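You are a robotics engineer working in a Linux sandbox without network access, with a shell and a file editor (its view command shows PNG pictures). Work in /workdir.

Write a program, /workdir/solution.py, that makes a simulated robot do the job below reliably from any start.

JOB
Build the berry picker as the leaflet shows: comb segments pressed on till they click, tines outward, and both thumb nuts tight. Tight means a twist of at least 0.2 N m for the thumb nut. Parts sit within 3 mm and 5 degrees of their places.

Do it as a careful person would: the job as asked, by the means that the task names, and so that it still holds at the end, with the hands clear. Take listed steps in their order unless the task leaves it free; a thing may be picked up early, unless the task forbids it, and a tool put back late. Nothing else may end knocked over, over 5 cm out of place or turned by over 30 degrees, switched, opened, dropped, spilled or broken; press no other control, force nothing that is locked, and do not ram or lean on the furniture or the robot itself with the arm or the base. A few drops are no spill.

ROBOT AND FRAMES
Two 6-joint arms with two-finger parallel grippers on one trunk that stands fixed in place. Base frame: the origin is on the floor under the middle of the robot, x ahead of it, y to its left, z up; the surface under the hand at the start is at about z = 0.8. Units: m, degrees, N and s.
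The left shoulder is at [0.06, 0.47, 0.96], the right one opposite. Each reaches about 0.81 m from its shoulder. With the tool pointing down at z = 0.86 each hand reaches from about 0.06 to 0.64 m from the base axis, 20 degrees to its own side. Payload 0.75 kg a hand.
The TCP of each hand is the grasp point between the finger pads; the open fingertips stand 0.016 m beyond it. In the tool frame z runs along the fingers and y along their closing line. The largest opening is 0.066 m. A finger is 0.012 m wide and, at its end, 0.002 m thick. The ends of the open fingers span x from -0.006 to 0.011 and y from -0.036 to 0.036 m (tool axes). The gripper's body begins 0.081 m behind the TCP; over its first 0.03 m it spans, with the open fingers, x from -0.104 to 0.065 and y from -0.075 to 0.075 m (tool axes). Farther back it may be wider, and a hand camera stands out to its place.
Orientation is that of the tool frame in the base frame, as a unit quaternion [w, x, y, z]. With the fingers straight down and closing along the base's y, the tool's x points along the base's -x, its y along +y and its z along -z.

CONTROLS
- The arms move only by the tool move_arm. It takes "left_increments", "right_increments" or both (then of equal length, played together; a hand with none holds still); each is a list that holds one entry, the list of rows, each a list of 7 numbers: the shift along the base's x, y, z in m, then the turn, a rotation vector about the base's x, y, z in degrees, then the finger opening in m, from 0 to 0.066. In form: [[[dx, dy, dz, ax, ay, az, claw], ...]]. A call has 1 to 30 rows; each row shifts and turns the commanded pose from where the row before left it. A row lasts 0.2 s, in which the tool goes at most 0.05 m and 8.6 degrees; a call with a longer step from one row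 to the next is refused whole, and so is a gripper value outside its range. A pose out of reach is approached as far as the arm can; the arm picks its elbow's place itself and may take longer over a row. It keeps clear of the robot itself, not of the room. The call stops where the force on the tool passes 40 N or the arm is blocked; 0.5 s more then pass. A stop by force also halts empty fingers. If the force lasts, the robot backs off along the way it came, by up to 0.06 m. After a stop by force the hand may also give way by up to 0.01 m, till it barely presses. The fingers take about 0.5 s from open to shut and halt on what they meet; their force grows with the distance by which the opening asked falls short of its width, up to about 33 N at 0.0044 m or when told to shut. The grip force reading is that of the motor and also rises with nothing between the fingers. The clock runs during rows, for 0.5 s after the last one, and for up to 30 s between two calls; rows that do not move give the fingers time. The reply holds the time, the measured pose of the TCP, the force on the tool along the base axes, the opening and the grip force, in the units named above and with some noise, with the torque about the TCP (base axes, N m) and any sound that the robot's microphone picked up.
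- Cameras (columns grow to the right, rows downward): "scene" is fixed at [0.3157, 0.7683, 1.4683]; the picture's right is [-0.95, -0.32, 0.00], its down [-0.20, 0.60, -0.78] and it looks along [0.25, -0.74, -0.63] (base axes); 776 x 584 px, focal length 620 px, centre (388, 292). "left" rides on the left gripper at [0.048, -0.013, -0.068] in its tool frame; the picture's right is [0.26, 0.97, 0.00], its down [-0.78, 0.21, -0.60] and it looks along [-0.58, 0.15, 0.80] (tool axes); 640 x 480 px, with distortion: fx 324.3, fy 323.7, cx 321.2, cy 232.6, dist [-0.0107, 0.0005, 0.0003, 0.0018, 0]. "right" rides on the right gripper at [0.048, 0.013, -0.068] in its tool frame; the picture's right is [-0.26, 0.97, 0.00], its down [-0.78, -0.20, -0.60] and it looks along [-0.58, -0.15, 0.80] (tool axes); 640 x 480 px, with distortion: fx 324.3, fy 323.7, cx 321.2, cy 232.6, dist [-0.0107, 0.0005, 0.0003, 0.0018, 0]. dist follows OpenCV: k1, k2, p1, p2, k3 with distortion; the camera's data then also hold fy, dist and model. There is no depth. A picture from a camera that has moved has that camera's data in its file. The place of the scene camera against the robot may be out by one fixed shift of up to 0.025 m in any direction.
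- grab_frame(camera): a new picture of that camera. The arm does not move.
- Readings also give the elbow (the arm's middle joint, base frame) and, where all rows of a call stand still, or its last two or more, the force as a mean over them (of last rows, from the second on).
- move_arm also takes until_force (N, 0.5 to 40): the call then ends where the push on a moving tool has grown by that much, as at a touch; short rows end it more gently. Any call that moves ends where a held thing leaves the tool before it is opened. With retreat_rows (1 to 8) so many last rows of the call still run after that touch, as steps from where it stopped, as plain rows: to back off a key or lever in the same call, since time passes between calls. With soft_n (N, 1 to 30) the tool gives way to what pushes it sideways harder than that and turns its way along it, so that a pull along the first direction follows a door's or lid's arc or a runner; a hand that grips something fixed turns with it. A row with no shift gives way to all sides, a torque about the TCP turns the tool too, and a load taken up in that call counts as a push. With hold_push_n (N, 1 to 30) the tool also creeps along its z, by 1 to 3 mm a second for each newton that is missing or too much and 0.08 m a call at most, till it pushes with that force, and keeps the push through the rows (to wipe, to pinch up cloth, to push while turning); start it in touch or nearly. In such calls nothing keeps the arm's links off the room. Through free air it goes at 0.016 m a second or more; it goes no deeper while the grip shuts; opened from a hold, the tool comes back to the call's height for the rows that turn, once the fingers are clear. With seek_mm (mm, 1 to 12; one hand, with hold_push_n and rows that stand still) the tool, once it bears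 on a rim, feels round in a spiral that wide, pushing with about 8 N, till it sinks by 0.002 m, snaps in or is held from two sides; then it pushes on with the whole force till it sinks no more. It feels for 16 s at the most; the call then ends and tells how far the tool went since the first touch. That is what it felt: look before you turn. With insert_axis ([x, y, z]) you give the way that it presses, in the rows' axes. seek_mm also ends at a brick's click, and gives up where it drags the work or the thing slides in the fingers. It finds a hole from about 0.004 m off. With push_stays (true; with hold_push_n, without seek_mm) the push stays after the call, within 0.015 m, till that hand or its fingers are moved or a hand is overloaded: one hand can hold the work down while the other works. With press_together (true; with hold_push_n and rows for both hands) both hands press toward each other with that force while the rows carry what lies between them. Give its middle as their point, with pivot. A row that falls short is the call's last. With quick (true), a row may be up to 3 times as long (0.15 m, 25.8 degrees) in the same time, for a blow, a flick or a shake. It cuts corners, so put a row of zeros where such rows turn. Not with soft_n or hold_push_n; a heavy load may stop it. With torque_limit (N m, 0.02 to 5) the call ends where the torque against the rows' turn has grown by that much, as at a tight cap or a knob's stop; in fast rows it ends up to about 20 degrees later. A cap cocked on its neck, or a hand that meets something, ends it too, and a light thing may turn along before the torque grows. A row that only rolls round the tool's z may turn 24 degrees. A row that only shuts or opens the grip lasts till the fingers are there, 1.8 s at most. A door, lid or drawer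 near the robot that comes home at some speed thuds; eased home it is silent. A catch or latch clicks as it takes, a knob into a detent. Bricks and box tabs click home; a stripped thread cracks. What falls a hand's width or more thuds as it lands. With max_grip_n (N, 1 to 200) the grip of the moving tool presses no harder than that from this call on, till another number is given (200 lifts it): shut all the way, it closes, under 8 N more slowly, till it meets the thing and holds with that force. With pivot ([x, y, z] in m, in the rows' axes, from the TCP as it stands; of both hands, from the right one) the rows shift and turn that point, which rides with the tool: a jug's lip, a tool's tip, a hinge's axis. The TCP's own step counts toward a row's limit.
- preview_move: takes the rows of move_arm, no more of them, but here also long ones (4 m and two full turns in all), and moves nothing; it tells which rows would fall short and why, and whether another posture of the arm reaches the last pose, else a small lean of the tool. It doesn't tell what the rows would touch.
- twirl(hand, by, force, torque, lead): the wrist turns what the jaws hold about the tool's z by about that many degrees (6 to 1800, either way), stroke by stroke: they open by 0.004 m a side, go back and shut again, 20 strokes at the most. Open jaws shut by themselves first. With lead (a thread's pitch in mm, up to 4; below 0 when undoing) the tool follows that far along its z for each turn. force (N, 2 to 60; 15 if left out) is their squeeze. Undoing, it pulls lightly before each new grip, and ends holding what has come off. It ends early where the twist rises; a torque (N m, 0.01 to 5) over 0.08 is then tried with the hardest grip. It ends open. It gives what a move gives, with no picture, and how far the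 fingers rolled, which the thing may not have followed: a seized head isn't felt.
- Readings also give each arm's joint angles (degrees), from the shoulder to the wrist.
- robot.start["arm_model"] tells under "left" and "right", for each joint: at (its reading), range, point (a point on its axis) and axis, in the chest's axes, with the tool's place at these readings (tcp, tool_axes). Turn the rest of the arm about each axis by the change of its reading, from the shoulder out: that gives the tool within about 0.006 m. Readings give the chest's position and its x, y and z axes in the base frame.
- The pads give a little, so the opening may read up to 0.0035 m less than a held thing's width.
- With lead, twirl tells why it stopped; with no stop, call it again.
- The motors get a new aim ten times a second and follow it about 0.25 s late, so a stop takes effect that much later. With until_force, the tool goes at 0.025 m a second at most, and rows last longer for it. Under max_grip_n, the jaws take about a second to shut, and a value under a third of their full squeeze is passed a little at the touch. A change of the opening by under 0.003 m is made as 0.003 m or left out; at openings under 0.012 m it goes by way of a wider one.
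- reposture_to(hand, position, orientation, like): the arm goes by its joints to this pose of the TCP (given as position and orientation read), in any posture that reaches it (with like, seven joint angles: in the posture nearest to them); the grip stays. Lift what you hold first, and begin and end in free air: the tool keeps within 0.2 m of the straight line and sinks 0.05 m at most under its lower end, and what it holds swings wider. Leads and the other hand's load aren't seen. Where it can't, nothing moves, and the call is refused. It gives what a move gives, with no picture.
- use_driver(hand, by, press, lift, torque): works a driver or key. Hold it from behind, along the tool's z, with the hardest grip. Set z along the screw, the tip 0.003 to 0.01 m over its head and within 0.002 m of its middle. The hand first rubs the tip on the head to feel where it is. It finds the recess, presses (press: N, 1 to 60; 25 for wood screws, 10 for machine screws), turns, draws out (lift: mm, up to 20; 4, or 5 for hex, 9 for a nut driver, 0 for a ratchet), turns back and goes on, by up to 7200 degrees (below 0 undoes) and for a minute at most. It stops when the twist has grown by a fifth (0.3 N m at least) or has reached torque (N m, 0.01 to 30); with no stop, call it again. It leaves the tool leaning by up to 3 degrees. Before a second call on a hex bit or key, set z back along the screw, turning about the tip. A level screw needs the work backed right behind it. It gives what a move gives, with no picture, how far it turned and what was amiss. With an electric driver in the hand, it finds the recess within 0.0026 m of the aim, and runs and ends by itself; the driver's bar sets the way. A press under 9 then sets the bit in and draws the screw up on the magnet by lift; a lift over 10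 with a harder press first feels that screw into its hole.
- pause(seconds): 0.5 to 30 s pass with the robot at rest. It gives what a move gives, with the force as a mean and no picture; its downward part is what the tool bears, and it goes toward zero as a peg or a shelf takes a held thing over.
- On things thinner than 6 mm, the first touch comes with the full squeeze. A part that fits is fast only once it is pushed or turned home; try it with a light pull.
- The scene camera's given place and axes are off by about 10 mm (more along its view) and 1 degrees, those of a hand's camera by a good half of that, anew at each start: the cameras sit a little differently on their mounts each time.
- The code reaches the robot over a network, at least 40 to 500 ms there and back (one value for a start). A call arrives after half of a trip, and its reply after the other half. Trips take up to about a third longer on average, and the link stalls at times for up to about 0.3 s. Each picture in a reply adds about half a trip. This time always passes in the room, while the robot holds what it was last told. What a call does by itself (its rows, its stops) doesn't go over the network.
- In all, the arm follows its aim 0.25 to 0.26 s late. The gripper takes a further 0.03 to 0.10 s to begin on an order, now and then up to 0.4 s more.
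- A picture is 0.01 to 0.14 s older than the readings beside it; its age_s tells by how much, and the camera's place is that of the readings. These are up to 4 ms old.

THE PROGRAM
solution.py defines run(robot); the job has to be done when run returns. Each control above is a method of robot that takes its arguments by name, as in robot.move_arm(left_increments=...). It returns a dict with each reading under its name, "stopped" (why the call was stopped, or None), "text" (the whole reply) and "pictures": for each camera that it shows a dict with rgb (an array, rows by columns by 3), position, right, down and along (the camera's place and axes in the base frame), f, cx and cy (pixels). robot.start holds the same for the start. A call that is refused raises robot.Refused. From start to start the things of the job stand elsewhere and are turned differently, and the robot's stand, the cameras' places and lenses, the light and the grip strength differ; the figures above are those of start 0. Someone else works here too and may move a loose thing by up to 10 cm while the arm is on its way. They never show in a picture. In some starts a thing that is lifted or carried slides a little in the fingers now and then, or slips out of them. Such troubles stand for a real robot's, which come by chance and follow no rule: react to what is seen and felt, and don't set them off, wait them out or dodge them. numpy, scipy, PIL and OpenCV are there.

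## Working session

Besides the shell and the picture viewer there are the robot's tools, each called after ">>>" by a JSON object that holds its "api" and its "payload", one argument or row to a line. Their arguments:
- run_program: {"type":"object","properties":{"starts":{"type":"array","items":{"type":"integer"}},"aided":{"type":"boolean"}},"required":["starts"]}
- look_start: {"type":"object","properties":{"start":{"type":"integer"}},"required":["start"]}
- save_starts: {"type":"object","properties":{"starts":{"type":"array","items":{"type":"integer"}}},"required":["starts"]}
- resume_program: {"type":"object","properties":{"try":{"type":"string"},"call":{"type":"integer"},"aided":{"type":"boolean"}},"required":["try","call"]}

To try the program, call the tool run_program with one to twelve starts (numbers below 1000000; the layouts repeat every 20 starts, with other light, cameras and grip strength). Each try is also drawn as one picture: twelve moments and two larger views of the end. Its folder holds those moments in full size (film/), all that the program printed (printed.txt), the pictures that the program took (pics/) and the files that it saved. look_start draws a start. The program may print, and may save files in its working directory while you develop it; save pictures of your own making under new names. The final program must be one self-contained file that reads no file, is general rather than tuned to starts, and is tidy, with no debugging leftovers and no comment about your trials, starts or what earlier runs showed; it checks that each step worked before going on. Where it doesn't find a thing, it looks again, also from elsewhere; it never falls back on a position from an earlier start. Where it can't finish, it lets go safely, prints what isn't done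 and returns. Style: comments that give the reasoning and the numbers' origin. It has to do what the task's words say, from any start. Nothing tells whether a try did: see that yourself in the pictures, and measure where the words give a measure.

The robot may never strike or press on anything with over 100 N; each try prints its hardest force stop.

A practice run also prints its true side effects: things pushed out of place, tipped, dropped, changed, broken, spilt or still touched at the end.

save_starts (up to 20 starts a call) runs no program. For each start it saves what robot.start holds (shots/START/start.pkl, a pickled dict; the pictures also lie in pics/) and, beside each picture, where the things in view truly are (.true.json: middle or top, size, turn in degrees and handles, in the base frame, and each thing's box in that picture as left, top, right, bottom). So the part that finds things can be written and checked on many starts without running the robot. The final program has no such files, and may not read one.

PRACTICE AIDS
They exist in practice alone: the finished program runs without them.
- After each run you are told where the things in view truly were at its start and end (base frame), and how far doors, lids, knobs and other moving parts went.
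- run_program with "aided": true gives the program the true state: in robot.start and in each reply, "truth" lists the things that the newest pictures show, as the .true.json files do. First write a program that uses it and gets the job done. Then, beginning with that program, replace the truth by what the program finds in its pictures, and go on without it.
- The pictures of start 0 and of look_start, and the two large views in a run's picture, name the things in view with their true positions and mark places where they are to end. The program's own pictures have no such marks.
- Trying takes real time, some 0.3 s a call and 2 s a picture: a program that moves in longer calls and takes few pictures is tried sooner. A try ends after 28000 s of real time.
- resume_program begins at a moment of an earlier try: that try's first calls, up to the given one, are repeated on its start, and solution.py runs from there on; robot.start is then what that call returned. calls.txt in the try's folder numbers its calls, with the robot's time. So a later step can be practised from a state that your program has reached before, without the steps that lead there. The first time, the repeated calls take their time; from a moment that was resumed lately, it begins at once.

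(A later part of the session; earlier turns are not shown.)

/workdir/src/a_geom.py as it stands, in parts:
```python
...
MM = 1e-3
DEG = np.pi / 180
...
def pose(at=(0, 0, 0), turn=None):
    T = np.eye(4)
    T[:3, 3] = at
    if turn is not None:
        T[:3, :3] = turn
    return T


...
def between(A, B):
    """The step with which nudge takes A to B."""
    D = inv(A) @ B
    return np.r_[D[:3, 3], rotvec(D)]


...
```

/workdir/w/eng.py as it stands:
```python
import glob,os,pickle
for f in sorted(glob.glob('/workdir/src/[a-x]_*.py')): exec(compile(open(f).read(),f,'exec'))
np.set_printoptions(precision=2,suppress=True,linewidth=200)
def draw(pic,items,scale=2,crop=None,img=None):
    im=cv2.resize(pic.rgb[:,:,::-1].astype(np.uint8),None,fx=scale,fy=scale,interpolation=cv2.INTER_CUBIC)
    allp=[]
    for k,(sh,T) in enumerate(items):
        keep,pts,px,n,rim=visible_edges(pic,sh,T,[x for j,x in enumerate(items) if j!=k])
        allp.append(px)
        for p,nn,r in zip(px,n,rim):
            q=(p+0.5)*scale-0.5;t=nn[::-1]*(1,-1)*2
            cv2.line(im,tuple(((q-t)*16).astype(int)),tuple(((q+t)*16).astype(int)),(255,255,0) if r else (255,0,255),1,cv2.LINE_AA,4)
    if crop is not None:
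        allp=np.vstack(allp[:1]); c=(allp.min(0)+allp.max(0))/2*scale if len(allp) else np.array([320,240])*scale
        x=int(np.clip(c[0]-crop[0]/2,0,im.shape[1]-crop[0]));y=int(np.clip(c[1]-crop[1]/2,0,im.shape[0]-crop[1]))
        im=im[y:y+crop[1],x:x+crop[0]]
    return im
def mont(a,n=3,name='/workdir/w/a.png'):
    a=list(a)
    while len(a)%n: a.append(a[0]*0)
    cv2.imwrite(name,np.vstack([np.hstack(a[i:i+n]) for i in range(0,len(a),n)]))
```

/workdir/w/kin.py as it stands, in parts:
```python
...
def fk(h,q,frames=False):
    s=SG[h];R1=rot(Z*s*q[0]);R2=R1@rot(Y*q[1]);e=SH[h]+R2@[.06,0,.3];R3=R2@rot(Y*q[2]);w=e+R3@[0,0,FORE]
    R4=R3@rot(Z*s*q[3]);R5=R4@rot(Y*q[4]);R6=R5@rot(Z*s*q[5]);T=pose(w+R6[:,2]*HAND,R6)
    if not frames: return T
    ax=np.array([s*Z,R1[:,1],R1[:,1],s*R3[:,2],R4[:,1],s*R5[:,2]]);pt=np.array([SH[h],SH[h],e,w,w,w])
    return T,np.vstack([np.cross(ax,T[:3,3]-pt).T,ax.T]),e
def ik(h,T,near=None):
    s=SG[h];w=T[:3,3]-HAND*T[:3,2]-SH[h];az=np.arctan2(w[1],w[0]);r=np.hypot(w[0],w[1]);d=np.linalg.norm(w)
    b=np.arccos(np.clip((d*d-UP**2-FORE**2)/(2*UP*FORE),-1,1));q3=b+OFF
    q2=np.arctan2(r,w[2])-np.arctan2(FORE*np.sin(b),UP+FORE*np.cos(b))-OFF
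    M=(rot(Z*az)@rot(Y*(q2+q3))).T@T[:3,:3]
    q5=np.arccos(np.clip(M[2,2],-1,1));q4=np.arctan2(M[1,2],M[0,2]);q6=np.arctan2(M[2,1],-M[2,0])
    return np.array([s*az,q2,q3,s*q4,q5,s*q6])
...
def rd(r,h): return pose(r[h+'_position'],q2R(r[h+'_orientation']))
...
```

```bash
cd /workdir && cut -c1-260 runs/006_start2/printed.txt | head -60
```

```text
left time_s: 1.6 [ 0.24  0.81 -0.05 -0.13 -0.04  0.33]
right time_s: 3.1 [ 0.39  0.87 -0.13  0.04 -0.01  0.29]
left 0 blades 0.47 floor 0.69 437 [ 5.82 -9.9   5.45 -0.7  -2.65 -2.44]
left 1 blades 0.44 floor 0.75 338 [-0.27 -0.01 -0.09  0.19 -0.08 -0.07]
left 2 blades 0.43 floor 0.68 398 [-0.46  0.18 -0.18  0.15  0.11 -0.05]
left 3 blades 0.46 floor 0.75 364 [-0.05  0.88 -0.45  0.2   0.04  0.08]
left 4 blades 0.45 floor 0.68 419 [ 0.38 -0.27 -0.22 -0.08 -0.16 -0.04]
left 5 blades 0.43 floor 0.75 345 [ 0.52 -0.09  0.05  0.05 -0.05  0.04]
left 6 blades 0.47 floor 0.72 319 [-0.07 -0.35  0.14 -0.01 -0.02 -0.03]
[-0.37 -0.08  0.34  1.48  1.65  2.25 -0.25 -8.34 -0.11 -0.06 -0.3   0.46  7.62  1.08  0.85  0.09 -0.1   0.15]
[0.75 0.43 0.35 0.21 0.35 0.61 0.15 0.13 0.11 0.04 0.05 0.04 6.86 5.1  4.08 0.34 0.31 0.9 ]
right 0 blades 0.47 floor 0.58 411 [ 4.64  2.48  1.02  0.06 -1.24  0.72]
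right 1 blades 0.46 floor 0.58 347 [ 0.28 -0.29 -0.35 -0.13  0.01  0.03]
right 2 blades 0.44 floor 0.66 355 [-0.39  0.22  0.13  0.06  0.09  0.  ]
right 3 blades 0.43 floor 0.63 290 [-0.15 -0.01 -0.07 -0.01 -0.09  0.02]
right 4 blades 0.45 floor 0.60 368 [-0.16  0.04 -0.02  0.07  0.06  0.01]
right 5 blades 0.44 floor 0.60 325 [-0.29  0.22  0.22  0.02 -0.03 -0.05]
right 6 blades 0.47 floor 0.67 312 [-0.02 -0.08  0.01  0.03  0.1   0.02]
[-0.14 -0.25  0.14  0.69  0.89  0.54 -3.14  0.18  1.15 -0.32  0.49 -0.15  3.16  0.57 -0.93  0.08  0.02 -0.19]
[0.78 0.44 0.36 0.23 0.34 0.8  0.15 0.13 0.11 0.04 0.05 0.04 5.95 5.32 3.81 0.33 0.3  1.02]
tiny 0.55 [-1.67  1.32 -0.51] [ 1.02 -0.47 -0.34] [1.02 0.62 0.87] [ 0.82 -0.07 -1.04] [9.5, 12.8, 2.2]
tiny 0.55 [-0.22 -2.14  0.7 ] [0.02 0.84 0.39] [-1.28  0.65 -1.41] [-1.69  0.15 -1.  ] [-9.2, -11.5, -3.5]
tiny 0.55 [-1.19  1.2   0.25] [ 0.59 -0.29  1.64] [-1.3  -0.99 -5.13] [-1.8   1.41  1.36] [1.4, 4.2, -3.5]
tiny 0.55 [-1.73  1.51 -1.75] [-0.26 -0.78 -1.24] [ 0.23 -1.49  0.85] [ 0.34 -0.99  0.95] [-5.1, -7.5, -2.8]
tiny 0.55 [ 1.59 -0.71  4.29] [-0.48  1.48  1.38] [-0.8  -0.11  1.41] [0.3  0.39 0.9 ] [-3.9, -4.4, 1.0]
tiny 0.55 [-1.29  0.98  1.61] [ 1.09 -1.71 -1.97] [ 0.2  -0.21 -1.37] [1.1  0.09 0.82] [0.7, 1.4, -3.8]
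tiny 0.55 [1.64 0.   0.47] [-0.04  1.2  -0.54] [-0.86 -0.5  -1.13] [-0.86 -0.59 -1.02] [-4.8, -5.6, -1.3]
tiny 0.595 [-0.55 -1.43 -0.11] [-0.74  0.47  0.44] [0.06 0.36 3.51] [-0.25 -0.83  2.12] [-9.5, -9.8, -5.9]
tiny 0.595 [ 2.85 -0.43 -3.22] [2.35 0.56 1.05] [ 1.73 -1.93 -0.43] [ 0.73 -1.92 -2.08] [-10.5, -14.8, -5.1]
tiny 0.595 [ 2.46 -0.95 -4.51] [-0.52  0.32 -1.17] [-1.22 -0.08  0.34] [-0.72  0.32  2.83] [-12.0, -15.4, -6.1]
tiny 0.595 [-1.44  0.66  1.46] [-1.34  0.66  1.07] [ 1.37  2.37 -0.25] [-0.26 -1.03  0.1 ] [-12.0, -15.5, -7.7]
tiny 0.595 [ 0.67 -0.45 -0.22] [0.09 0.15 0.22] [ 0.19  0.76 -2.4 ] [ 0.19  0.76 -2.2 ] [12.1, 17.5, 4.1]
tiny 0.595 [-0.9  -0.54  3.42] [-1.09 -0.53 -3.65] [0.21 0.76 2.61] [-1.6  -0.54  1.41] [-5.9, -6.6, -5.5]
tiny 0.595 [ 1.63  0.33 -0.79] [-0.66  1.33 -0.5 ] [-1.08 -0.67  1.1 ] [ 0.54  1.32 -0.93] [8.1, 10.6, 4.3]
[[ 0.01 -1.09  0.84 -0.02 -0.16  0.05]
 [ 0.28  0.67  0.35  0.05  0.01  0.2 ]]
stretch 0.58 [-1.58 -0.71 -0.43] [49.74 43.11 45.11 -0.6  91.42 48.57] [-12.5, -14.7, -4.4] time_s: 131.8
stretch 0.59 [ 0.02  0.35 -2.31] [49.73 46.91 38.44 -0.72 93.73 48.64] [11.1, 13.3, 0.7] time_s: 134.1
stretch 0.595 [-0.27  0.14  0.63] [49.73 49.52 32.97 -0.71 96.75 48.73] [-14.3, -15.9, -4.7] time_s: 136.5
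stretch 0.6 [-0.55 -0.17  0.56] [49.77 52.07 28.1  -0.8  98.99 48.72] [-13.8, -16.8, -4.2] time_s: 138.8
stretch 0.602 [-0.47 -0.16 -0.19] [ 49.72  55.06  22.45  -0.69 102.21  48.66] [-12.9, -14.3, -2.9] time_s: 141.2
stretch 0.604 [-0.23 -0.07 -0.1 ] [ 49.75  56.06  20.47  -0.8  102.79  48.76] [-10.9, -12.4, -2.4] time_s: 143.6
[ 41.29  -1.38  71.48  34.47  56.34 -40.86] [-0.06  0.13  0.45]
STOP right body time_s: 171.7 | right hand out of reach, approached as far as the arm can: row 10 (row 10: the arm would meet the robot's body; short by 0.003 m and 0.0 degrees)
STOP right body time_s: 178.1 | right hand out of reach, approached as far as the arm can: row 26 (row 26: the arm would meet the robot's body; short by 0.022 m and 7.0 degrees)
STOP left body time_s: 179.3 | stops so far: 1 | stopped in row 1 (right hand): the arm was blocked (hand on the robot's body); the commanded pose is now the measured one
STOP right push time_s: 185.1 | right hand out of reach, approached as far as the arm can: row 25 (row 25: the arm would meet the robot's body; short by 0.023 m and 1.0 degrees) | stops so far: 1
STOP right push time_s: 202.5 | right hand out of reach, approached as far as the arm can: row 15 (row 15: the arm would meet the robot's body; short by 0.003 m and 0.0 degrees) | stops so far: 1
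push -0.085 [-250.46 -222.6  -107.34] [3.3, 6.3, -3.4] [array([0., 0., 0., 0., 0., 0.])]
STOP right push time_s: 220.5 | right hand out of reach, approached as far as the arm can: row 16 (row 16: the arm would meet the robot's body; short by 0.003 m and 0.0 degrees) | stops so far: 1
push -0.075 [-248.24 -227.33  -90.79] [6.0, 3.7, -2.3] [array([0., 0., 0., 0., 0., 0.])]
STOP right push time_s: 238.2 | right hand out of reach, approached as far as the arm can: row 15 (row 15: the arm would meet the robot's body; short by 0.004 m and 0.0 degrees) | stops so far: 1
push -0.075 [-247.62 -224.84  -90.39] [5.6, 3.8, -3.7] [array([0., 0., 0., 0., 0., 0.])]
STOP right push time_s: 255.9 | right hand out of reach, approached as far as the arm can: row 15 (row 15: the arm would meet the robot's body; short by 0.008 m and 0.0 degrees) | stops so far: 1
push -0.066 [-247.57 -230.28  -91.47] [5.9, 4.0, -3.3] [array([0., 0., 0., 0., 0., 0.])]
STOP right push time_s: 273.6 | right hand out of reach, approached as far as the arm can: row 14 (row 14: the arm would meet the robot's body; short by 0.009 m and 0.0 degrees) | stops so far: 1
push -0.06 [-249.18 -235.39  -88.08] [4.6, 4.1, -3.2] [array([0., 0., 0., 0., 0., 0.])]
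STOP right push time_s: 291.1 | right hand out of reach, approached as far as the arm can: row 14 (row 14: the arm would meet the robot's body; short by 0.006 m and 0.0 degrees) | stops so far: 1
push -0.055 [-248.94 -238.84  -90.44] [4.7, 4.6, -3.7] [array([0., 0., 0., 0., 0., 0.])]
STOP right push time_s: 308.7 | right hand out of reach, approached as far as the arm can: row 14 (row 14: the arm would meet the robot's body; short by 0.003 m and 0.0 degrees) | stops so far: 1
```

```bash
cd /workdir/w && cat > t14.py <<'E'
from eng import *
P,MV,CALLS=pickle.load(open('../runs/006_start2/log.pkl','rb'))
last=None
for m in MV:
    if m['h']=='right' and m['tag'] in('cal','tiny','stretch'):
        if last is not None:
            print(m['tag'][:3],' | '.join('%5.2f %5.2f %5.2f'%(np.clip((m['aim']-last['aim'])[j]/DEG,-9,9),np.clip((m['q']-last['q'])[j]/DEG,-9,9),(m['aim']-m['q'])[j]/DEG) for j in range(6)))
        last=m
E
python t14.py | head -50; cd ..; python - <<'E'
import pickle
P,MV,CALLS=pickle.load(open('runs/006_start2/log.pkl','rb'))
for c in CALLS:
    if c['tag']=='body' and c['name']=='move_arm': print(list(c['kw']),len(list(c['kw'].values())[0][0]),c['r']['right_joint angles'],c['r']['right_position'])
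E
```

```text
cal -1.06 -0.41 -0.29 | -1.82 -0.22 -1.94 |  9.00  9.00 -0.10 | -0.69 -0.70 -0.14 | -9.00 -9.00 -0.39 | -2.14 -1.69 -0.29
cal -0.52 -0.45 -0.36 | -4.58 -4.74 -1.77 |  9.00  9.00 -0.31 |  0.54  0.23  0.18 | -8.65 -9.00  0.03 | -9.00 -9.00 -0.26
cal -0.58 -0.50 -0.44 |  9.00  8.63 -0.57 | -9.00 -9.00 -0.93 |  0.03  0.19  0.03 |  9.00  9.00  0.06 | -9.00 -9.00 -0.22
cal  1.82  0.91  0.46 | -7.89 -6.60 -1.87 |  9.00  9.00 -0.17 | -0.77 -0.63 -0.11 | -8.53 -8.36 -0.11 |  9.00  9.00  0.58
cal -0.87 -0.16 -0.25 | -5.03 -5.30 -1.60 |  6.80  7.18 -0.55 |  0.52  0.50 -0.09 | -5.92 -6.13  0.10 |  9.00  9.00  0.68
cal -0.22 -0.16 -0.30 |  9.00  9.00 -0.33 | -9.00 -9.00 -1.33 | -0.45 -0.73  0.19 |  9.00  9.00  0.15 | -9.00 -9.00 -0.68
tin  3.94  3.42  0.22 | -7.14 -5.47 -2.00 |  9.00  8.30  0.15 |  2.30  2.16  0.32 | -9.00 -9.00 -0.60 |  3.34  2.57  0.09
tin -0.85 -0.33 -0.30 | -0.27 -0.34 -1.93 |  0.42  0.62 -0.05 | -0.30 -0.02  0.04 | -0.50 -0.75 -0.35 | -0.00  0.02  0.08
tin  0.71  0.05  0.35 |  1.49  0.26 -0.70 | -1.20 -0.68 -0.58 | -0.00  0.06 -0.02 |  0.45  0.48 -0.38 |  0.02  0.16 -0.07
tin  0.00 -0.02  0.38 | -1.50 -0.21 -1.99 |  1.21  0.73 -0.10 |  0.00 -0.01 -0.00 | -0.33 -0.58 -0.13 | -0.84 -0.49 -0.42
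tin  0.28  0.12  0.53 |  2.29  0.46 -0.17 | -2.63 -1.31 -1.42 | -1.81 -1.49 -0.32 |  1.83  1.70  0.00 |  1.66  0.70  0.55
tin  0.22  0.41  0.34 |  0.31  0.76 -0.62 | -0.45 -1.22 -0.65 | -0.40 -0.68 -0.03 |  0.17  0.63 -0.46 |  0.39  0.49  0.45
tin -0.72  0.00 -0.38 | -1.57 -0.40 -1.78 |  1.18  1.04 -0.51 |  0.50  0.27  0.20 | -0.39 -0.85  0.00 | -0.00  0.21  0.23
tin  0.00 -0.01 -0.36 |  1.45 -0.03 -0.30 | -1.01 -0.06 -1.46 |  0.00  0.05  0.16 |  0.26  0.25  0.02 | -0.72 -0.14 -0.35
tin -0.21 -0.19 -0.39 | -1.85 -0.23 -1.93 |  0.20 -0.42 -0.84 | -0.44 -0.11 -0.17 |  0.63  0.84 -0.19 | -1.06 -1.11 -0.30
tin -0.12 -0.26 -0.25 | -0.05 -0.16 -1.82 |  0.85  0.03 -0.02 | -0.05  0.05 -0.28 | -0.10 -0.03 -0.26 | -0.01 -0.27 -0.04
tin  0.71  0.28  0.18 |  1.42  0.30 -0.70 |  0.00  0.65 -0.67 |  0.00 -0.48  0.20 | -0.00 -0.07 -0.20 |  0.76  0.48  0.25
tin -0.70 -0.01 -0.51 | -1.46 -0.20 -1.96 | -0.88 -0.78 -0.77 |  0.54  0.57  0.17 |  0.00  0.24 -0.44 | -0.66 -0.10 -0.32
tin -0.66 -0.59 -0.59 |  1.47 -0.01 -0.48 |  0.90  1.01 -0.88 |  1.61  1.57  0.22 | -0.48 -1.13  0.22 |  0.73  0.48 -0.06
tin -0.17 -0.28 -0.48 |  0.00 -0.02 -0.46 | -0.83 -0.10 -1.60 |  0.00  0.03  0.19 |  0.48  0.38  0.32 | -0.76 -0.28 -0.55
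tin  0.64 -0.04  0.21 |  0.00 -0.04 -0.42 | -0.21 -0.34 -1.48 | -0.24 -0.12  0.07 |  0.17  0.40  0.08 | -0.04 -0.26 -0.33
tin  0.00  0.00  0.21 | -0.00  0.04 -0.46 | -0.04 -0.06 -1.45 |  0.28  0.05  0.30 | -0.13 -0.06  0.01 |  0.61  0.11  0.16
tin -1.48 -0.99 -0.28 | -2.12 -0.75 -1.82 |  1.88  0.68 -0.25 | -0.76 -0.42 -0.04 | -1.28 -0.97 -0.30 | -1.99 -1.51 -0.31
tin  0.78  0.36  0.13 |  1.43 -0.03 -0.37 |  0.38  0.63 -0.50 | -0.08 -0.15  0.02 | -0.38 -0.76  0.09 |  0.60  0.50 -0.21
tin -0.69 -0.13 -0.42 | -0.00  0.04 -0.40 | -0.66 -0.15 -1.01 |  0.25  0.15  0.12 |  0.27  0.59 -0.24 | -0.73 -0.50 -0.43
tin  0.01 -0.06 -0.35 |  0.00  0.13 -0.53 |  0.68 -0.09 -0.24 | -0.26 -0.00 -0.14 | -0.18 -0.20 -0.21 |  0.53 -0.06  0.15
tin  3.04  2.65  0.03 | -1.73 -0.54 -1.73 |  0.64  0.71 -0.31 | -1.84 -1.85 -0.13 |  2.02  2.00 -0.20 |  3.33  3.25  0.23
tin -0.70 -0.26 -0.40 |  1.43  0.32 -0.62 |  0.04  0.06 -0.34 | -0.08 -0.31  0.11 |  0.00  0.23 -0.43 |  0.19  0.24  0.17
tin  0.63  0.06  0.17 | -1.40 -0.08 -1.94 |  0.01  0.05 -0.38 |  0.33  0.31  0.12 | -0.16 -0.27 -0.31 |  0.01  0.37 -0.19
tin  0.00 -0.01  0.18 |  0.00  0.07 -2.01 | -0.66 -0.51 -0.53 | -0.23 -0.12  0.02 | -0.01  0.30 -0.62 | -0.66 -0.47 -0.37
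tin -1.55 -1.04 -0.33 | -0.94 -0.83 -2.12 |  3.01  2.04  0.45 | -0.11 -0.14  0.05 | -4.06 -3.83 -0.85 | -2.18 -1.97 -0.58
tin  0.66  0.14  0.18 | -0.20 -0.34 -1.98 |  0.41  0.83  0.03 |  0.22  0.22  0.06 | -0.32 -0.92 -0.25 | -0.13 -0.34 -0.36
tin  0.01  0.04  0.15 |  1.35  0.04 -0.67 | -0.75 -0.07 -0.65 | -0.27 -0.22  0.00 |  0.41  0.64 -0.48 |  0.57  0.30 -0.09
tin -0.57 -0.08 -0.34 | -0.01 -0.04 -0.64 | -0.00  0.04 -0.69 |  0.18  0.21 -0.03 | -0.06 -0.03 -0.51 | -0.52 -0.23 -0.38
tin -0.09 -0.05 -0.39 |  9.00  9.00  0.04 | -9.00 -9.00 -1.91 |  1.07  0.81  0.24 |  9.00  9.00  0.37 | -0.25 -0.36 -0.27
tin  0.02 -0.02 -0.34 |  0.71  0.86 -0.11 | -1.34 -1.67 -1.58 |  0.19  0.44 -0.01 |  0.81  1.01  0.17 |  0.61  0.01  0.33
tin -0.02  0.02 -0.38 | -1.38 -0.01 -1.47 |  0.77 -0.54 -0.26 | -0.32 -0.24 -0.09 | -0.16  0.26 -0.25 | -0.00  0.44 -0.11
tin  0.02 -0.00 -0.36 |  0.00  0.04 -1.51 |  0.37  0.16 -0.05 |  0.00 -0.13  0.04 | -0.29  0.23 -0.78 | -0.64 -0.71 -0.04
tin  0.82  0.07  0.39 |  2.66  1.55 -0.40 | -2.68 -1.55 -1.18 |  1.27  1.04  0.27 |  0.09 -0.47 -0.22 |  0.99  0.54  0.41
tin  0.00 -0.00  0.39 | -1.54 -0.59 -1.35 | -0.02  0.34 -1.55 |  0.13  0.29  0.10 |  0.37 -0.52  0.67 |  0.16  0.15  0.43
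tin  0.00 -0.02  0.42 |  1.45  0.14 -0.05 | -0.17 -0.07 -1.65 | -0.22 -0.23  0.11 |  0.61  0.77  0.51 |  0.05  0.18  0.29
tin  0.00 -0.01  0.43 |  0.06  0.56 -0.55 |  0.00 -0.77 -0.88 |  0.18  0.26  0.04 |  0.07  0.83 -0.26 | -0.47 -0.09 -0.09
tin  0.37  0.25  0.54 | -4.94 -3.12 -2.37 |  8.03  6.87  0.28 | -2.34 -2.03 -0.27 | -4.70 -4.37 -0.58 |  0.94  0.46  0.40
tin  0.34  0.46  0.42 | -0.62 -0.94 -2.05 |  0.52  1.11 -0.31 | -0.25 -0.40 -0.12 | -0.44 -0.85 -0.18 |  0.05  0.11  0.34
tin -0.63  0.03 -0.23 |  1.40  0.01 -0.66 | -1.04 -0.33 -1.02 |  0.21  0.02  0.07 |  0.44  0.48 -0.22 | -0.45  0.01 -0.13
tin  0.00 -0.03 -0.19 |  0.00  0.02 -0.69 | -0.07 -0.49 -0.59 | -0.00  0.05  0.02 | -0.21  0.21 -0.63 | -0.00 -0.04 -0.08
tin -0.62 -0.51 -0.30 |  2.48  2.36 -0.57 | -5.99 -5.64 -0.94 |  1.92  1.84  0.09 |  3.62  3.28 -0.29 | -0.75 -0.75 -0.08
tin -0.18  0.02 -0.50 |  0.17  0.12 -0.53 | -0.10 -0.16 -0.88 |  0.13 -0.07  0.30 |  0.05  0.13 -0.37 |  0.00  0.01 -0.08
tin  0.00 -0.21 -0.29 |  0.05  0.10 -0.58 | -0.01  0.17 -1.06 | -0.00  0.26  0.03 | -0.20 -0.96  0.39 |  0.01 -0.06 -0.01
tin  0.01 -0.10 -0.19 | -0.00  0.07 -0.64 | -0.04 -0.32 -0.78 | -0.15  0.07 -0.18 |  0.61  1.31 -0.31 |  0.40  0.03  0.36
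['right_increments'] 12 [44.6, 40.0, 0.0, 18.6, -0.7, 121.2, 28.6] [0.4141, -0.1238, 1.1085]
['left_increments'] 22 [44.6, 39.9, 0.0, 18.0, -0.7, 121.6, 28.6] [0.4133, -0.1247, 1.1111]
['right_increments'] 5 [44.5, 39.9, 0.0, 19.3, -0.8, 120.9, 28.6] [0.4149, -0.124, 1.1056]
['right_increments'] 9 [44.6, 35.6, 0.0, 26.3, -0.9, 118.1, -16.1] [0.4092, -0.1293, 1.111]
['right_increments'] 9 [44.6, 28.9, 0.0, 39.6, -0.6, 111.2, -61.3] [0.4011, -0.1362, 1.1042]
['right_increments'] 9 [44.7, 15.8, 0.0, 65.9, -0.7, 98.2, -61.2] [0.372, -0.165, 1.0762]
['right_increments'] 14 [44.6, -9.4, 0.0, 115.8, -0.2, 73.7, -105.4] [0.2721, -0.262, 0.9815]
['right_increments'] 24 [44.3, -29.7, 0.0, 156.3, 0.5, 54.8, -127.5] [0.1585, -0.3718, 0.8718]
['right_increments'] 30 [44.8, -29.8, 0.0, 157.4, 0.6, 53.6, 22.7] [0.1557, -0.373, 0.8673]
['left_increments'] 22 [44.9, -29.8, 0.0, 157.4, 0.4, 53.5, 23.0] [0.1559, -0.373, 0.8673]Exception ignored on flushing sys.stdout:
BrokenPipeError: [Errno 32] Broken pipe
```

```bash
cd /workdir/w && cat > t14.py <<'E'
from kin import *
P,MV,CALLS=pickle.load(open('../runs/006_start2/log.pkl','rb'))
C=[c for c in CALLS if c['name']=='move_arm' and c['tag']=='tiny']
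# idle left arm: noise of readings
for k in('left_position','left_orientation','left_joint angles','left_elbow','left_wrist_force'):
    a=np.array([c['r'][k] for c in C]);print(k,np.array2string(a.std(0),precision=5),a[0],a[-1])
d=np.array([(ik('right',rd(c['r'],'right'))/DEG-np.array(c['r']['right_joint angles'])[[0,1,3,4,5,6]]) for c in C]);print(d.mean(0),d.std(0))
d=np.array([between(rd(c['r'],'right'),fk('right',np.array(c['r']['right_joint angles'])[[0,1,3,4,5,6]]*DEG))/np.r_[[MM]*3,[DEG]*3] for c in C]);print(d.mean(0),d.std(0))
T=[m for m in MV if m['tag']=='tiny'];last=None
for m,c in list(zip(T,C))[:44]:
    m['q']=np.array(c['r']['right_joint angles'])[[0,1,3,4,5,6]]*DEG
    if last is not None: print(' | '.join('%5.2f %4.1f %5.2f'%(np.clip((m['aim']-last['aim'])[j]/DEG,-9,9),np.clip((m['q']-last['q'])[j]/DEG,-9,9),(m['aim']-m['q'])[j]/DEG) for j in range(6)))
    last=m
print([c['r']['pictures'] for c in CALLS if c['name']=='grab_frame'][3])
E
python t14.py
```

```text
left_position [0.      0.00005 0.     ] [0.22 0.33 1.12] [0.22 0.33 1.12]
left_orientation [0. 0. 0. 0.] [ 0.01  0.    1.   -0.01] [ 0.01  0.    1.   -0.01]
left_joint angles [0.      0.04518 0.      0.      0.02575 0.      0.     ] [ 41.1 -27.2   0.  103.8   0.  102.2  41. ] [ 41.1 -27.3   0.  103.8   0.  102.2  41. ]
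left_elbow [0. 0. 0.] [-0.    0.53  1.25] [-0.    0.53  1.25]
left_wrist_force [0.50548 0.57784 0.49816] [ 4.1 -5.   4.6] [ 3.7 -5.   3.9]
[ 0.01 -0.12  0.16 -0.04 -0.06  0.05] [0.03 0.06 0.11 0.06 0.09 0.06]
[-0.11  0.25  0.33 -0.    0.04 -0.04] [0.28 0.27 0.31 0.06 0.06 0.06]
-0.85 -0.4 -0.28 | -0.27 -0.2 -2.11 |  0.42  0.4  0.20 | -0.30  0.0 -0.03 | -0.50 -0.6 -0.46 | -0.00  0.0  0.21
 0.71  0.1  0.33 |  1.49  0.1 -0.72 | -1.20 -0.4 -0.60 | -0.00  0.0 -0.03 |  0.45  0.3 -0.30 |  0.02  0.2  0.02
 0.00  0.0  0.33 | -1.50 -0.1 -2.13 |  1.21  0.5  0.11 |  0.00  0.0 -0.03 | -0.33 -0.4 -0.24 | -0.84 -0.5 -0.32
 0.28  0.1  0.51 |  2.29  0.4 -0.24 | -2.63 -1.1 -1.43 | -1.81 -1.5 -0.34 |  1.83  1.6 -0.01 |  1.66  0.8  0.55
 0.22  0.4  0.33 |  0.31  0.8 -0.73 | -0.45 -1.3 -0.57 | -0.40 -0.7 -0.03 |  0.17  0.7 -0.53 |  0.39  0.5  0.43
-0.72  0.0 -0.39 | -1.57 -0.4 -1.90 |  1.18  0.9 -0.29 |  0.50  0.3  0.17 | -0.39 -0.8 -0.12 | -0.00  0.2  0.23
 0.00  0.0 -0.39 |  1.45  0.0 -0.45 | -1.01 -0.1 -1.21 |  0.00  0.1  0.07 |  0.26  0.3 -0.15 | -0.72 -0.2 -0.29
-0.21 -0.2 -0.40 | -1.85 -0.3 -2.00 |  0.20 -0.2 -0.81 | -0.44 -0.2 -0.17 |  0.63  0.7 -0.23 | -1.06 -1.0 -0.35
-0.12 -0.2 -0.32 | -0.05 -0.2 -1.86 |  0.85  0.0  0.04 | -0.05  0.0 -0.22 | -0.10 -0.1 -0.23 | -0.01 -0.3 -0.06
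 0.71  0.2  0.19 |  1.42  0.4 -0.83 |  0.00  0.5 -0.46 |  0.00 -0.3  0.08 | -0.00  0.1 -0.33 |  0.76  0.4  0.30
-0.70  0.0 -0.51 | -1.46 -0.3 -1.99 | -0.88 -0.6 -0.74 |  0.54  0.5  0.12 |  0.00  0.1 -0.43 | -0.66 -0.1 -0.26
-0.66 -0.6 -0.58 |  1.47  0.0 -0.53 |  0.90  1.0 -0.84 |  1.61  1.5  0.23 | -0.48 -1.1  0.19 |  0.73  0.5 -0.03
-0.17 -0.3 -0.45 |  0.00  0.0 -0.53 | -0.83 -0.2 -1.46 |  0.00  0.2  0.03 |  0.48  0.4  0.27 | -0.76 -0.4 -0.39
 0.64  0.0  0.20 |  0.00  0.0 -0.53 | -0.21 -0.4 -1.28 | -0.24 -0.3  0.09 |  0.17  0.5 -0.06 | -0.04 -0.1 -0.34
 0.00  0.0  0.20 | -0.00  0.0 -0.53 | -0.04  0.0 -1.31 |  0.28  0.1  0.27 | -0.13 -0.2  0.00 |  0.61  0.1  0.17
-1.48 -1.0 -0.29 | -2.12 -0.7 -1.94 |  1.88  0.7 -0.13 | -0.76 -0.4 -0.09 | -1.28 -0.9 -0.37 | -1.99 -1.5 -0.31
 0.78  0.4  0.09 |  1.43  0.0 -0.52 |  0.38  0.6 -0.36 | -0.08 -0.2  0.02 | -0.38 -0.8  0.05 |  0.60  0.4 -0.11
-0.69 -0.2 -0.39 | -0.00  0.0 -0.52 | -0.66 -0.2 -0.82 |  0.25  0.2  0.08 |  0.27  0.6 -0.28 | -0.73 -0.4 -0.44
 0.01  0.0 -0.38 |  0.00  0.1 -0.62 |  0.68  0.0 -0.14 | -0.26  0.0 -0.19 | -0.18 -0.2 -0.26 |  0.53 -0.1  0.19
 3.04  2.6  0.06 | -1.73 -0.5 -1.85 |  0.64  0.7 -0.20 | -1.84 -1.8 -0.23 |  2.02  2.0 -0.24 |  3.33  3.2  0.32
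-0.70 -0.3 -0.34 |  1.43  0.3 -0.72 |  0.04  0.1 -0.26 | -0.08 -0.3 -0.00 |  0.00  0.3 -0.54 |  0.19  0.3  0.21
 0.63  0.1  0.19 | -1.40  0.0 -2.12 |  0.01 -0.1 -0.15 |  0.33  0.2  0.12 | -0.16 -0.2 -0.50 |  0.01  0.3 -0.09
 0.00  0.0  0.19 |  0.00 -0.1 -2.02 | -0.66 -0.3 -0.50 | -0.23 -0.1 -0.01 | -0.01  0.0 -0.51 | -0.66 -0.4 -0.34
-1.55 -1.0 -0.37 | -0.94 -0.7 -2.26 |  3.01  2.0  0.51 | -0.11 -0.1 -0.01 | -4.06 -3.7 -0.86 | -2.18 -2.0 -0.52
 0.66  0.1  0.19 | -0.20 -0.4 -2.06 |  0.41  0.7  0.22 |  0.22  0.1  0.11 | -0.32 -0.8 -0.39 | -0.13 -0.2 -0.45
 0.01  0.0  0.20 |  1.35  0.0 -0.70 | -0.75  0.0 -0.53 | -0.27 -0.1 -0.06 |  0.41  0.5 -0.47 |  0.57  0.1  0.03
-0.57  0.0 -0.38 | -0.01  0.0 -0.72 | -0.00  0.0 -0.53 |  0.18  0.0  0.12 | -0.06  0.0 -0.54 | -0.52 -0.1 -0.40
-0.09 -0.1 -0.37 |  9.00  9.0  0.07 | -9.00 -9.0 -2.02 |  1.07  1.0  0.19 |  9.00  9.0  0.48 | -0.25 -0.4 -0.25
 0.02  0.0 -0.34 |  0.71  1.0 -0.22 | -1.34 -1.8 -1.56 |  0.19  0.4 -0.03 |  0.81  1.1  0.18 |  0.61  0.0  0.37
-0.02  0.0 -0.37 | -1.38  0.1 -1.70 |  0.77 -0.8  0.01 | -0.32 -0.2 -0.15 | -0.16  0.5 -0.48 | -0.00  0.4 -0.03
 0.02  0.0 -0.35 |  0.00  0.0 -1.70 |  0.37  0.2  0.18 |  0.00 -0.2  0.05 | -0.29  0.1 -0.87 | -0.64 -0.6 -0.07
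 0.82  0.1  0.37 |  2.66  1.4 -0.44 | -2.68 -1.4 -1.10 |  1.27  1.2  0.12 |  0.09 -0.6 -0.18 |  0.99  0.4  0.52
 0.00  0.0  0.37 | -1.54 -0.5 -1.48 | -0.02  0.2 -1.32 |  0.13  0.2  0.05 |  0.37 -0.3  0.48 |  0.16  0.2  0.48
 0.00  0.0  0.37 |  1.45  0.1 -0.13 | -0.17  0.1 -1.59 | -0.22 -0.2  0.03 |  0.61  0.6  0.49 |  0.05  0.1  0.43
 0.00  0.0  0.37 |  0.06  0.7 -0.77 |  0.00 -1.1 -0.49 |  0.18  0.3 -0.09 |  0.07  1.0 -0.44 | -0.47  0.0 -0.04
 0.37  0.2  0.54 | -4.94 -3.3 -2.41 |  8.03  7.2  0.34 | -2.34 -2.2 -0.23 | -4.70 -4.6 -0.54 |  0.94  0.5  0.40
 0.34  0.5  0.38 | -0.62 -0.8 -2.23 |  0.52  0.9 -0.05 | -0.25 -0.4 -0.08 | -0.44 -0.7 -0.28 |  0.05  0.2  0.25
-0.63  0.0 -0.24 |  1.40 -0.1 -0.73 | -1.04 -0.2 -0.89 |  0.21  0.1  0.03 |  0.44  0.4 -0.24 | -0.45  0.0 -0.20
 0.00  0.0 -0.24 |  0.00  0.1 -0.83 | -0.07 -0.6 -0.35 | -0.00  0.0  0.03 | -0.21  0.3 -0.75 | -0.00 -0.1 -0.10
-0.62 -0.6 -0.26 |  2.48  2.4 -0.76 | -5.99 -5.6 -0.74 |  1.92  1.8  0.15 |  3.62  3.3 -0.43 | -0.75 -0.8 -0.05
-0.18  0.0 -0.44 |  0.17  0.0 -0.59 | -0.10 -0.1 -0.74 |  0.13  0.1  0.18 |  0.05  0.0 -0.37 |  0.00  0.0 -0.05
 0.00 -0.1 -0.34 |  0.05  0.1 -0.64 | -0.01  0.3 -1.05 | -0.00  0.1  0.08 | -0.20 -1.0  0.42 |  0.01  0.0 -0.04
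 0.01 -0.1 -0.23 | -0.00  0.2 -0.84 | -0.04 -0.6 -0.49 | -0.15  0.1 -0.17 |  0.61  1.5 -0.47 |  0.40  0.0  0.36
{'left': {'position': array([0.37, 0.06, 1.06]), 'right': array([0.97, 0.15, 0.18]), 'down': array([-0.05, -0.61,  0.79]), 'along': array([ 0.22, -0.78, -0.58]), 'f': 324.3, 'cx': 321.2, 'cy': 232.6, 'fy': 323.7, 'dist': array([-0.01,  0.  ,  0.  ,  0.  ,  0.  ]), 'model': 'radial', 'age_s': 0.028}}
```

```bash
cd /workdir/w && cat > t15.py <<'E'
from kin import *
M=pickle.load(open('../runs/005_start2/mv.pkl','rb'))
D=[m for m in M if m['h']=='right'];last=None
for m in D[29:90]:
    a=ik('right',pose(m['p'],m['R']))/DEG;q=np.array(m['read']['right_joint angles'])[[0,1,3,4,5,6]]
    p=np.array(m['read']['right_position'])
    if last is not None: print((m['p']-last[2])*1e3,(p-last[3])*1e3,' | '.join('%5.2f %4.1f %5.2f'%(np.clip((a-last[0])[j],-9,9),np.clip((q-last[1])[j],-9,9),(a-q)[j]) for j in (0,1,2,4)),q[2])
    last=a,q,m['p'],p
E
python t15.py
```

```text
[0. 0. 0.] [0.2 0.  0.2]  0.00  0.0  0.18 |  0.00  0.0  0.06 |  0.00 -0.1 -0.42 |  0.00  0.1 -0.05 74.6
[2. 0. 0.] [ 0.6 -0.5  0. ] -0.20 -0.1  0.08 |  0.25  0.0  0.31 | -0.38  0.0 -0.80 |  0.13  0.0  0.09 74.6
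[2. 0. 0.] [ 1.4  0.  -0.3] -0.20 -0.1 -0.02 |  0.25  0.2  0.36 | -0.38 -0.2 -0.98 |  0.13  0.1  0.12 74.4
[2. 0. 0.] [ 2.6 -0.3 -0.7] -0.20 -0.3  0.08 |  0.25  0.3  0.32 | -0.39 -0.4 -0.97 |  0.14  0.1  0.16 74.0
[2. 0. 0.] [2.6 1.  0.8] -0.20 -0.2  0.08 |  0.25  0.4  0.17 | -0.39 -0.7 -0.67 |  0.14  0.3 -0.00 73.3
[2. 0. 0.] [ 2.3 -0.4 -0.9] -0.20 -0.3  0.18 |  0.26  0.3  0.13 | -0.40 -0.3 -0.77 |  0.14  0.0  0.14 73.0
[2. 0. 0.] [1.4 0.  0.9] -0.20 -0.1  0.09 |  0.26  0.1  0.29 | -0.40 -0.4 -0.77 |  0.14  0.2  0.08 72.6
[-2.  0.  0.] [0.  0.1 0.1]  0.20  0.0  0.28 | -0.26  0.0  0.03 |  0.40 -0.1 -0.27 | -0.14  0.0 -0.06 72.5
[-2.  0.  0.] [0.1 0.1 0. ]  0.20  0.0  0.48 | -0.26  0.0 -0.23 |  0.40  0.0  0.13 | -0.14  0.0 -0.20 72.5
[-2.  0.  0.] [ 0.   0.3 -0.7]  0.20  0.0  0.68 | -0.25  0.0 -0.48 |  0.39  0.2  0.33 | -0.14 -0.2 -0.14 72.7
[-2.  0.  0.] [-0.9 -1.3 -3.1]  0.20  0.0  0.88 | -0.25  0.0 -0.74 |  0.39  0.6  0.12 | -0.14 -0.2 -0.08 73.3
[-2.  0.  0.] [-2.8  0.6 -2.1]  0.20  0.3  0.78 | -0.25  0.1 -1.09 |  0.38  0.4  0.10 | -0.13 -0.1 -0.11 73.7
[-2.  0.  0.] [-1.3 -0.9  0. ]  0.20  0.1  0.88 | -0.25 -0.4 -0.94 |  0.38  0.4  0.08 | -0.13 -0.2 -0.05 74.1
[-2.  0.  0.] [-2.   0.4  0.4]  0.20  0.3  0.78 | -0.25 -0.2 -0.98 |  0.38  0.3  0.16 | -0.13  0.0 -0.18 74.4
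[-2.  0.  0.] [-1.9  0.9  0.4]  0.20  0.2  0.79 | -0.24 -0.2 -1.03 |  0.37  0.2  0.33 | -0.13 -0.2 -0.10 74.6
[-2.  0.  0.] [-1.5 -0.4  0. ]  0.20  0.1  0.89 | -0.24 -0.2 -1.07 |  0.37  0.3  0.40 | -0.13 -0.1 -0.13 74.9
[-2.  0.  0.] [-2.  -0.6 -0.7]  0.21  0.2  0.90 | -0.24 -0.3 -1.01 |  0.36  0.6  0.16 | -0.12 -0.2 -0.05 75.5
[-2.  0.  0.] [-2.1  0.5  0.3]  0.21  0.2  0.90 | -0.24 -0.1 -1.15 |  0.36  0.2  0.33 | -0.12  0.0 -0.18 75.7
[-2.  0.  0.] [-2.5 -0.2  0.3]  0.21  0.3  0.81 | -0.24 -0.4 -0.98 |  0.36  0.5  0.18 | -0.12 -0.2 -0.10 76.2
[2. 0. 0.] [ 0.   0.1 -0.1] -0.21  0.0  0.60 |  0.24  0.0 -0.75 | -0.36  0.0 -0.17 |  0.12 -0.1  0.12 76.2
[2. 0. 0.] [ 0.  -0.1  0. ] -0.21  0.0  0.40 |  0.24  0.0 -0.51 | -0.36  0.0 -0.54 |  0.12  0.1  0.15 76.2
[2. 0. 0.] [0.2 0.  1.8] -0.21  0.0  0.19 |  0.24  0.0 -0.27 | -0.36 -0.3 -0.60 |  0.12  0.3 -0.03 75.9
[2. 0. 0.] [0.5 0.1 0.8] -0.20 -0.1  0.09 |  0.24  0.0 -0.03 | -0.37 -0.2 -0.77 |  0.13  0.1 -0.00 75.7
[2. 0. 0.] [ 2.3 -0.4  1.7] -0.20 -0.3  0.18 |  0.24  0.0  0.22 | -0.37 -0.3 -0.84 |  0.13  0.1  0.02 75.4
[2. 0. 0.] [1.5 0.9 1.2] -0.20 -0.1  0.08 |  0.25  0.2  0.26 | -0.38 -0.5 -0.72 |  0.13  0.1  0.05 74.9
[0. 2. 0.] [0.8 0.8 0.2]  0.15  0.0  0.23 |  0.34  0.2  0.40 | -0.52 -0.3 -0.94 |  0.18  0.2  0.04 74.6
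[0. 2. 0.] [0.8 1.1 0.3]  0.15  0.0  0.37 |  0.34  0.3  0.45 | -0.53 -0.5 -0.97 |  0.18  0.2  0.02 74.1
[0. 2. 0.] [ 1.2  1.4 -0.7]  0.14  0.0  0.52 |  0.34  0.4  0.39 | -0.53 -0.5 -1.00 |  0.19  0.1  0.11 73.6
[0. 2. 0.] [1.1 1.4 0. ]  0.14  0.0  0.66 |  0.35  0.4  0.34 | -0.54 -0.7 -0.84 |  0.19  0.2  0.10 72.9
[0. 2. 0.] [1.3 1.9 0.1]  0.14  0.0  0.81 |  0.35  0.4  0.29 | -0.54 -0.7 -0.68 |  0.19  0.2  0.09 72.2
[0. 2. 0.] [0.3 1.6 0.1]  0.14  0.1  0.85 |  0.35  0.3  0.34 | -0.55 -0.4 -0.83 |  0.20  0.2  0.09 71.8
[ 0. -2.  0.] [0.1 0.3 0. ] -0.14  0.0  0.71 | -0.35  0.0 -0.01 |  0.55 -0.1 -0.18 | -0.20  0.0 -0.11 71.7
[ 0. -2.  0.] [ 0.   0.1 -0.3] -0.14  0.0  0.56 | -0.35  0.0 -0.36 |  0.54  0.1  0.26 | -0.19 -0.2 -0.10 71.8
[ 0. -2.  0.] [-1.1 -1.5 -3.8] -0.14  0.0  0.42 | -0.35  0.0 -0.71 |  0.54  0.7  0.10 | -0.19 -0.3  0.01 72.5
[ 0. -2.  0.] [-1.  -1.6 -1.7] -0.14  0.0  0.27 | -0.34 -0.1 -0.95 |  0.53  0.5  0.13 | -0.19  0.0 -0.18 73.0
[ 0. -2.  0.] [-1.1 -1.3 -0.1] -0.15  0.0  0.13 | -0.34 -0.3 -1.00 |  0.53  0.6  0.06 | -0.18 -0.2 -0.16 73.6
[ 0. -2.  0.] [ 0.4 -1.6  0. ] -0.15 -0.1  0.08 | -0.34 -0.3 -1.04 |  0.52  0.4  0.18 | -0.18 -0.2 -0.15 74.0
[ 0. -2.  0.] [-0.1 -2.4  0.5] -0.15 -0.2  0.13 | -0.34 -0.4 -0.97 |  0.52  0.6  0.10 | -0.18 -0.2 -0.12 74.6
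[ 0. -2.  0.] [-0.1 -1.1  0.6] -0.15  0.0 -0.02 | -0.34 -0.3 -1.01 |  0.51  0.3  0.31 | -0.18  0.0 -0.30 74.9
[ 0. -2.  0.] [ 0.  -2.3  0.3] -0.15 -0.2  0.03 | -0.33 -0.3 -1.04 |  0.51  0.4  0.42 | -0.17 -0.1 -0.37 75.3
[ 0. -2.  0.] [ 0.4 -1.9 -0.4] -0.15 -0.2  0.08 | -0.33 -0.4 -0.97 |  0.50  0.6  0.32 | -0.17 -0.3 -0.24 75.9
[ 0. -2.  0.] [ 0.  -2.1 -0.5] -0.15 -0.2  0.13 | -0.33 -0.3 -1.00 |  0.50  0.6  0.21 | -0.17 -0.3 -0.11 76.5
[ 0. -2.  0.] [-0.7 -1.9 -0.1] -0.15 -0.1  0.08 | -0.33 -0.4 -0.93 |  0.49  0.6  0.11 | -0.16 -0.2 -0.07 77.1
[0. 2. 0.] [-0.1 -0.8  0. ]  0.15  0.0  0.23 |  0.33  0.0 -0.60 | -0.49  0.0 -0.39 |  0.16  0.1 -0.01 77.1
[0. 2. 0.] [0.6 0.6 1.6]  0.15  0.0  0.38 |  0.33  0.0 -0.27 | -0.50 -0.3 -0.58 |  0.17  0.2 -0.04 76.8
[0. 2. 0.] [0.8 1.  2.4]  0.15  0.0  0.53 |  0.33  0.0  0.06 | -0.50 -0.4 -0.68 |  0.17  0.1  0.03 76.4
[0. 2. 0.] [0.6 0.7 2. ]  0.15  0.0  0.68 |  0.33  0.0  0.39 | -0.51 -0.4 -0.79 |  0.17  0.2  0.00 76.0
[0. 2. 0.] [-0.1  1.6 -0.1]  0.15  0.1  0.73 |  0.34  0.3  0.43 | -0.51 -0.4 -0.90 |  0.18  0.1  0.08 75.6
[0. 2. 0.] [ 0.9  2.  -0.1]  0.15  0.0  0.88 |  0.34  0.4  0.36 | -0.52 -0.7 -0.72 |  0.18  0.3 -0.05 74.9
[0. 0. 2.] [0.4 0.4 2.1]  0.00  0.0  0.88 | -0.03  0.1  0.24 | -0.34 -0.5 -0.56 |  0.37  0.4 -0.08 74.4
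[0. 0. 2.] [-0.4 -0.3  0.1]  0.00  0.1  0.78 | -0.03  0.0  0.21 | -0.34  0.0 -0.90 |  0.37  0.1  0.19 74.4
[0. 0. 2.] [-0.3 -0.1  0.9]  0.00  0.0  0.78 | -0.02  0.0  0.18 | -0.35 -0.2 -1.05 |  0.37  0.3  0.26 74.2
[0. 0. 2.] [0.3 0.9 3.6]  0.00  0.0  0.78 | -0.02  0.0  0.16 | -0.35 -0.7 -0.70 |  0.37  0.6  0.03 73.5
[0. 0. 2.] [0.2 0.  1.9]  0.00  0.0  0.78 | -0.02  0.0  0.15 | -0.35 -0.4 -0.65 |  0.37  0.3  0.10 73.1
[0. 0. 2.] [0.  0.2 2.6]  0.00  0.0  0.78 | -0.02  0.0  0.13 | -0.36 -0.5 -0.51 |  0.37  0.5 -0.02 72.6
[ 0.  0. -2.] [0.4 0.6 0.2]  0.00  0.0  0.78 |  0.02  0.0  0.15 |  0.36  0.0 -0.15 | -0.37 -0.3 -0.10 72.6
[ 0.  0. -2.] [ 1.   1.2 -0.3]  0.00  0.0  0.78 |  0.02  0.0  0.16 |  0.35  0.0  0.20 | -0.37 -0.4 -0.07 72.6
[ 0.  0. -2.] [ 0.1  0.1 -0.9]  0.00  0.0  0.78 |  0.02  0.0  0.18 |  0.35  0.2  0.35 | -0.37 -0.2 -0.24 72.8
[ 0.  0. -2.] [-0.1 -0.2 -2.6]  0.00  0.0  0.78 |  0.02  0.0  0.21 |  0.35  0.5  0.20 | -0.37 -0.5 -0.11 73.3
[ 0.  0. -2.] [ 0.4  0.6 -0.9]  0.00  0.0  0.78 |  0.03  0.1  0.14 |  0.34  0.2  0.34 | -0.37 -0.3 -0.18 73.5
```

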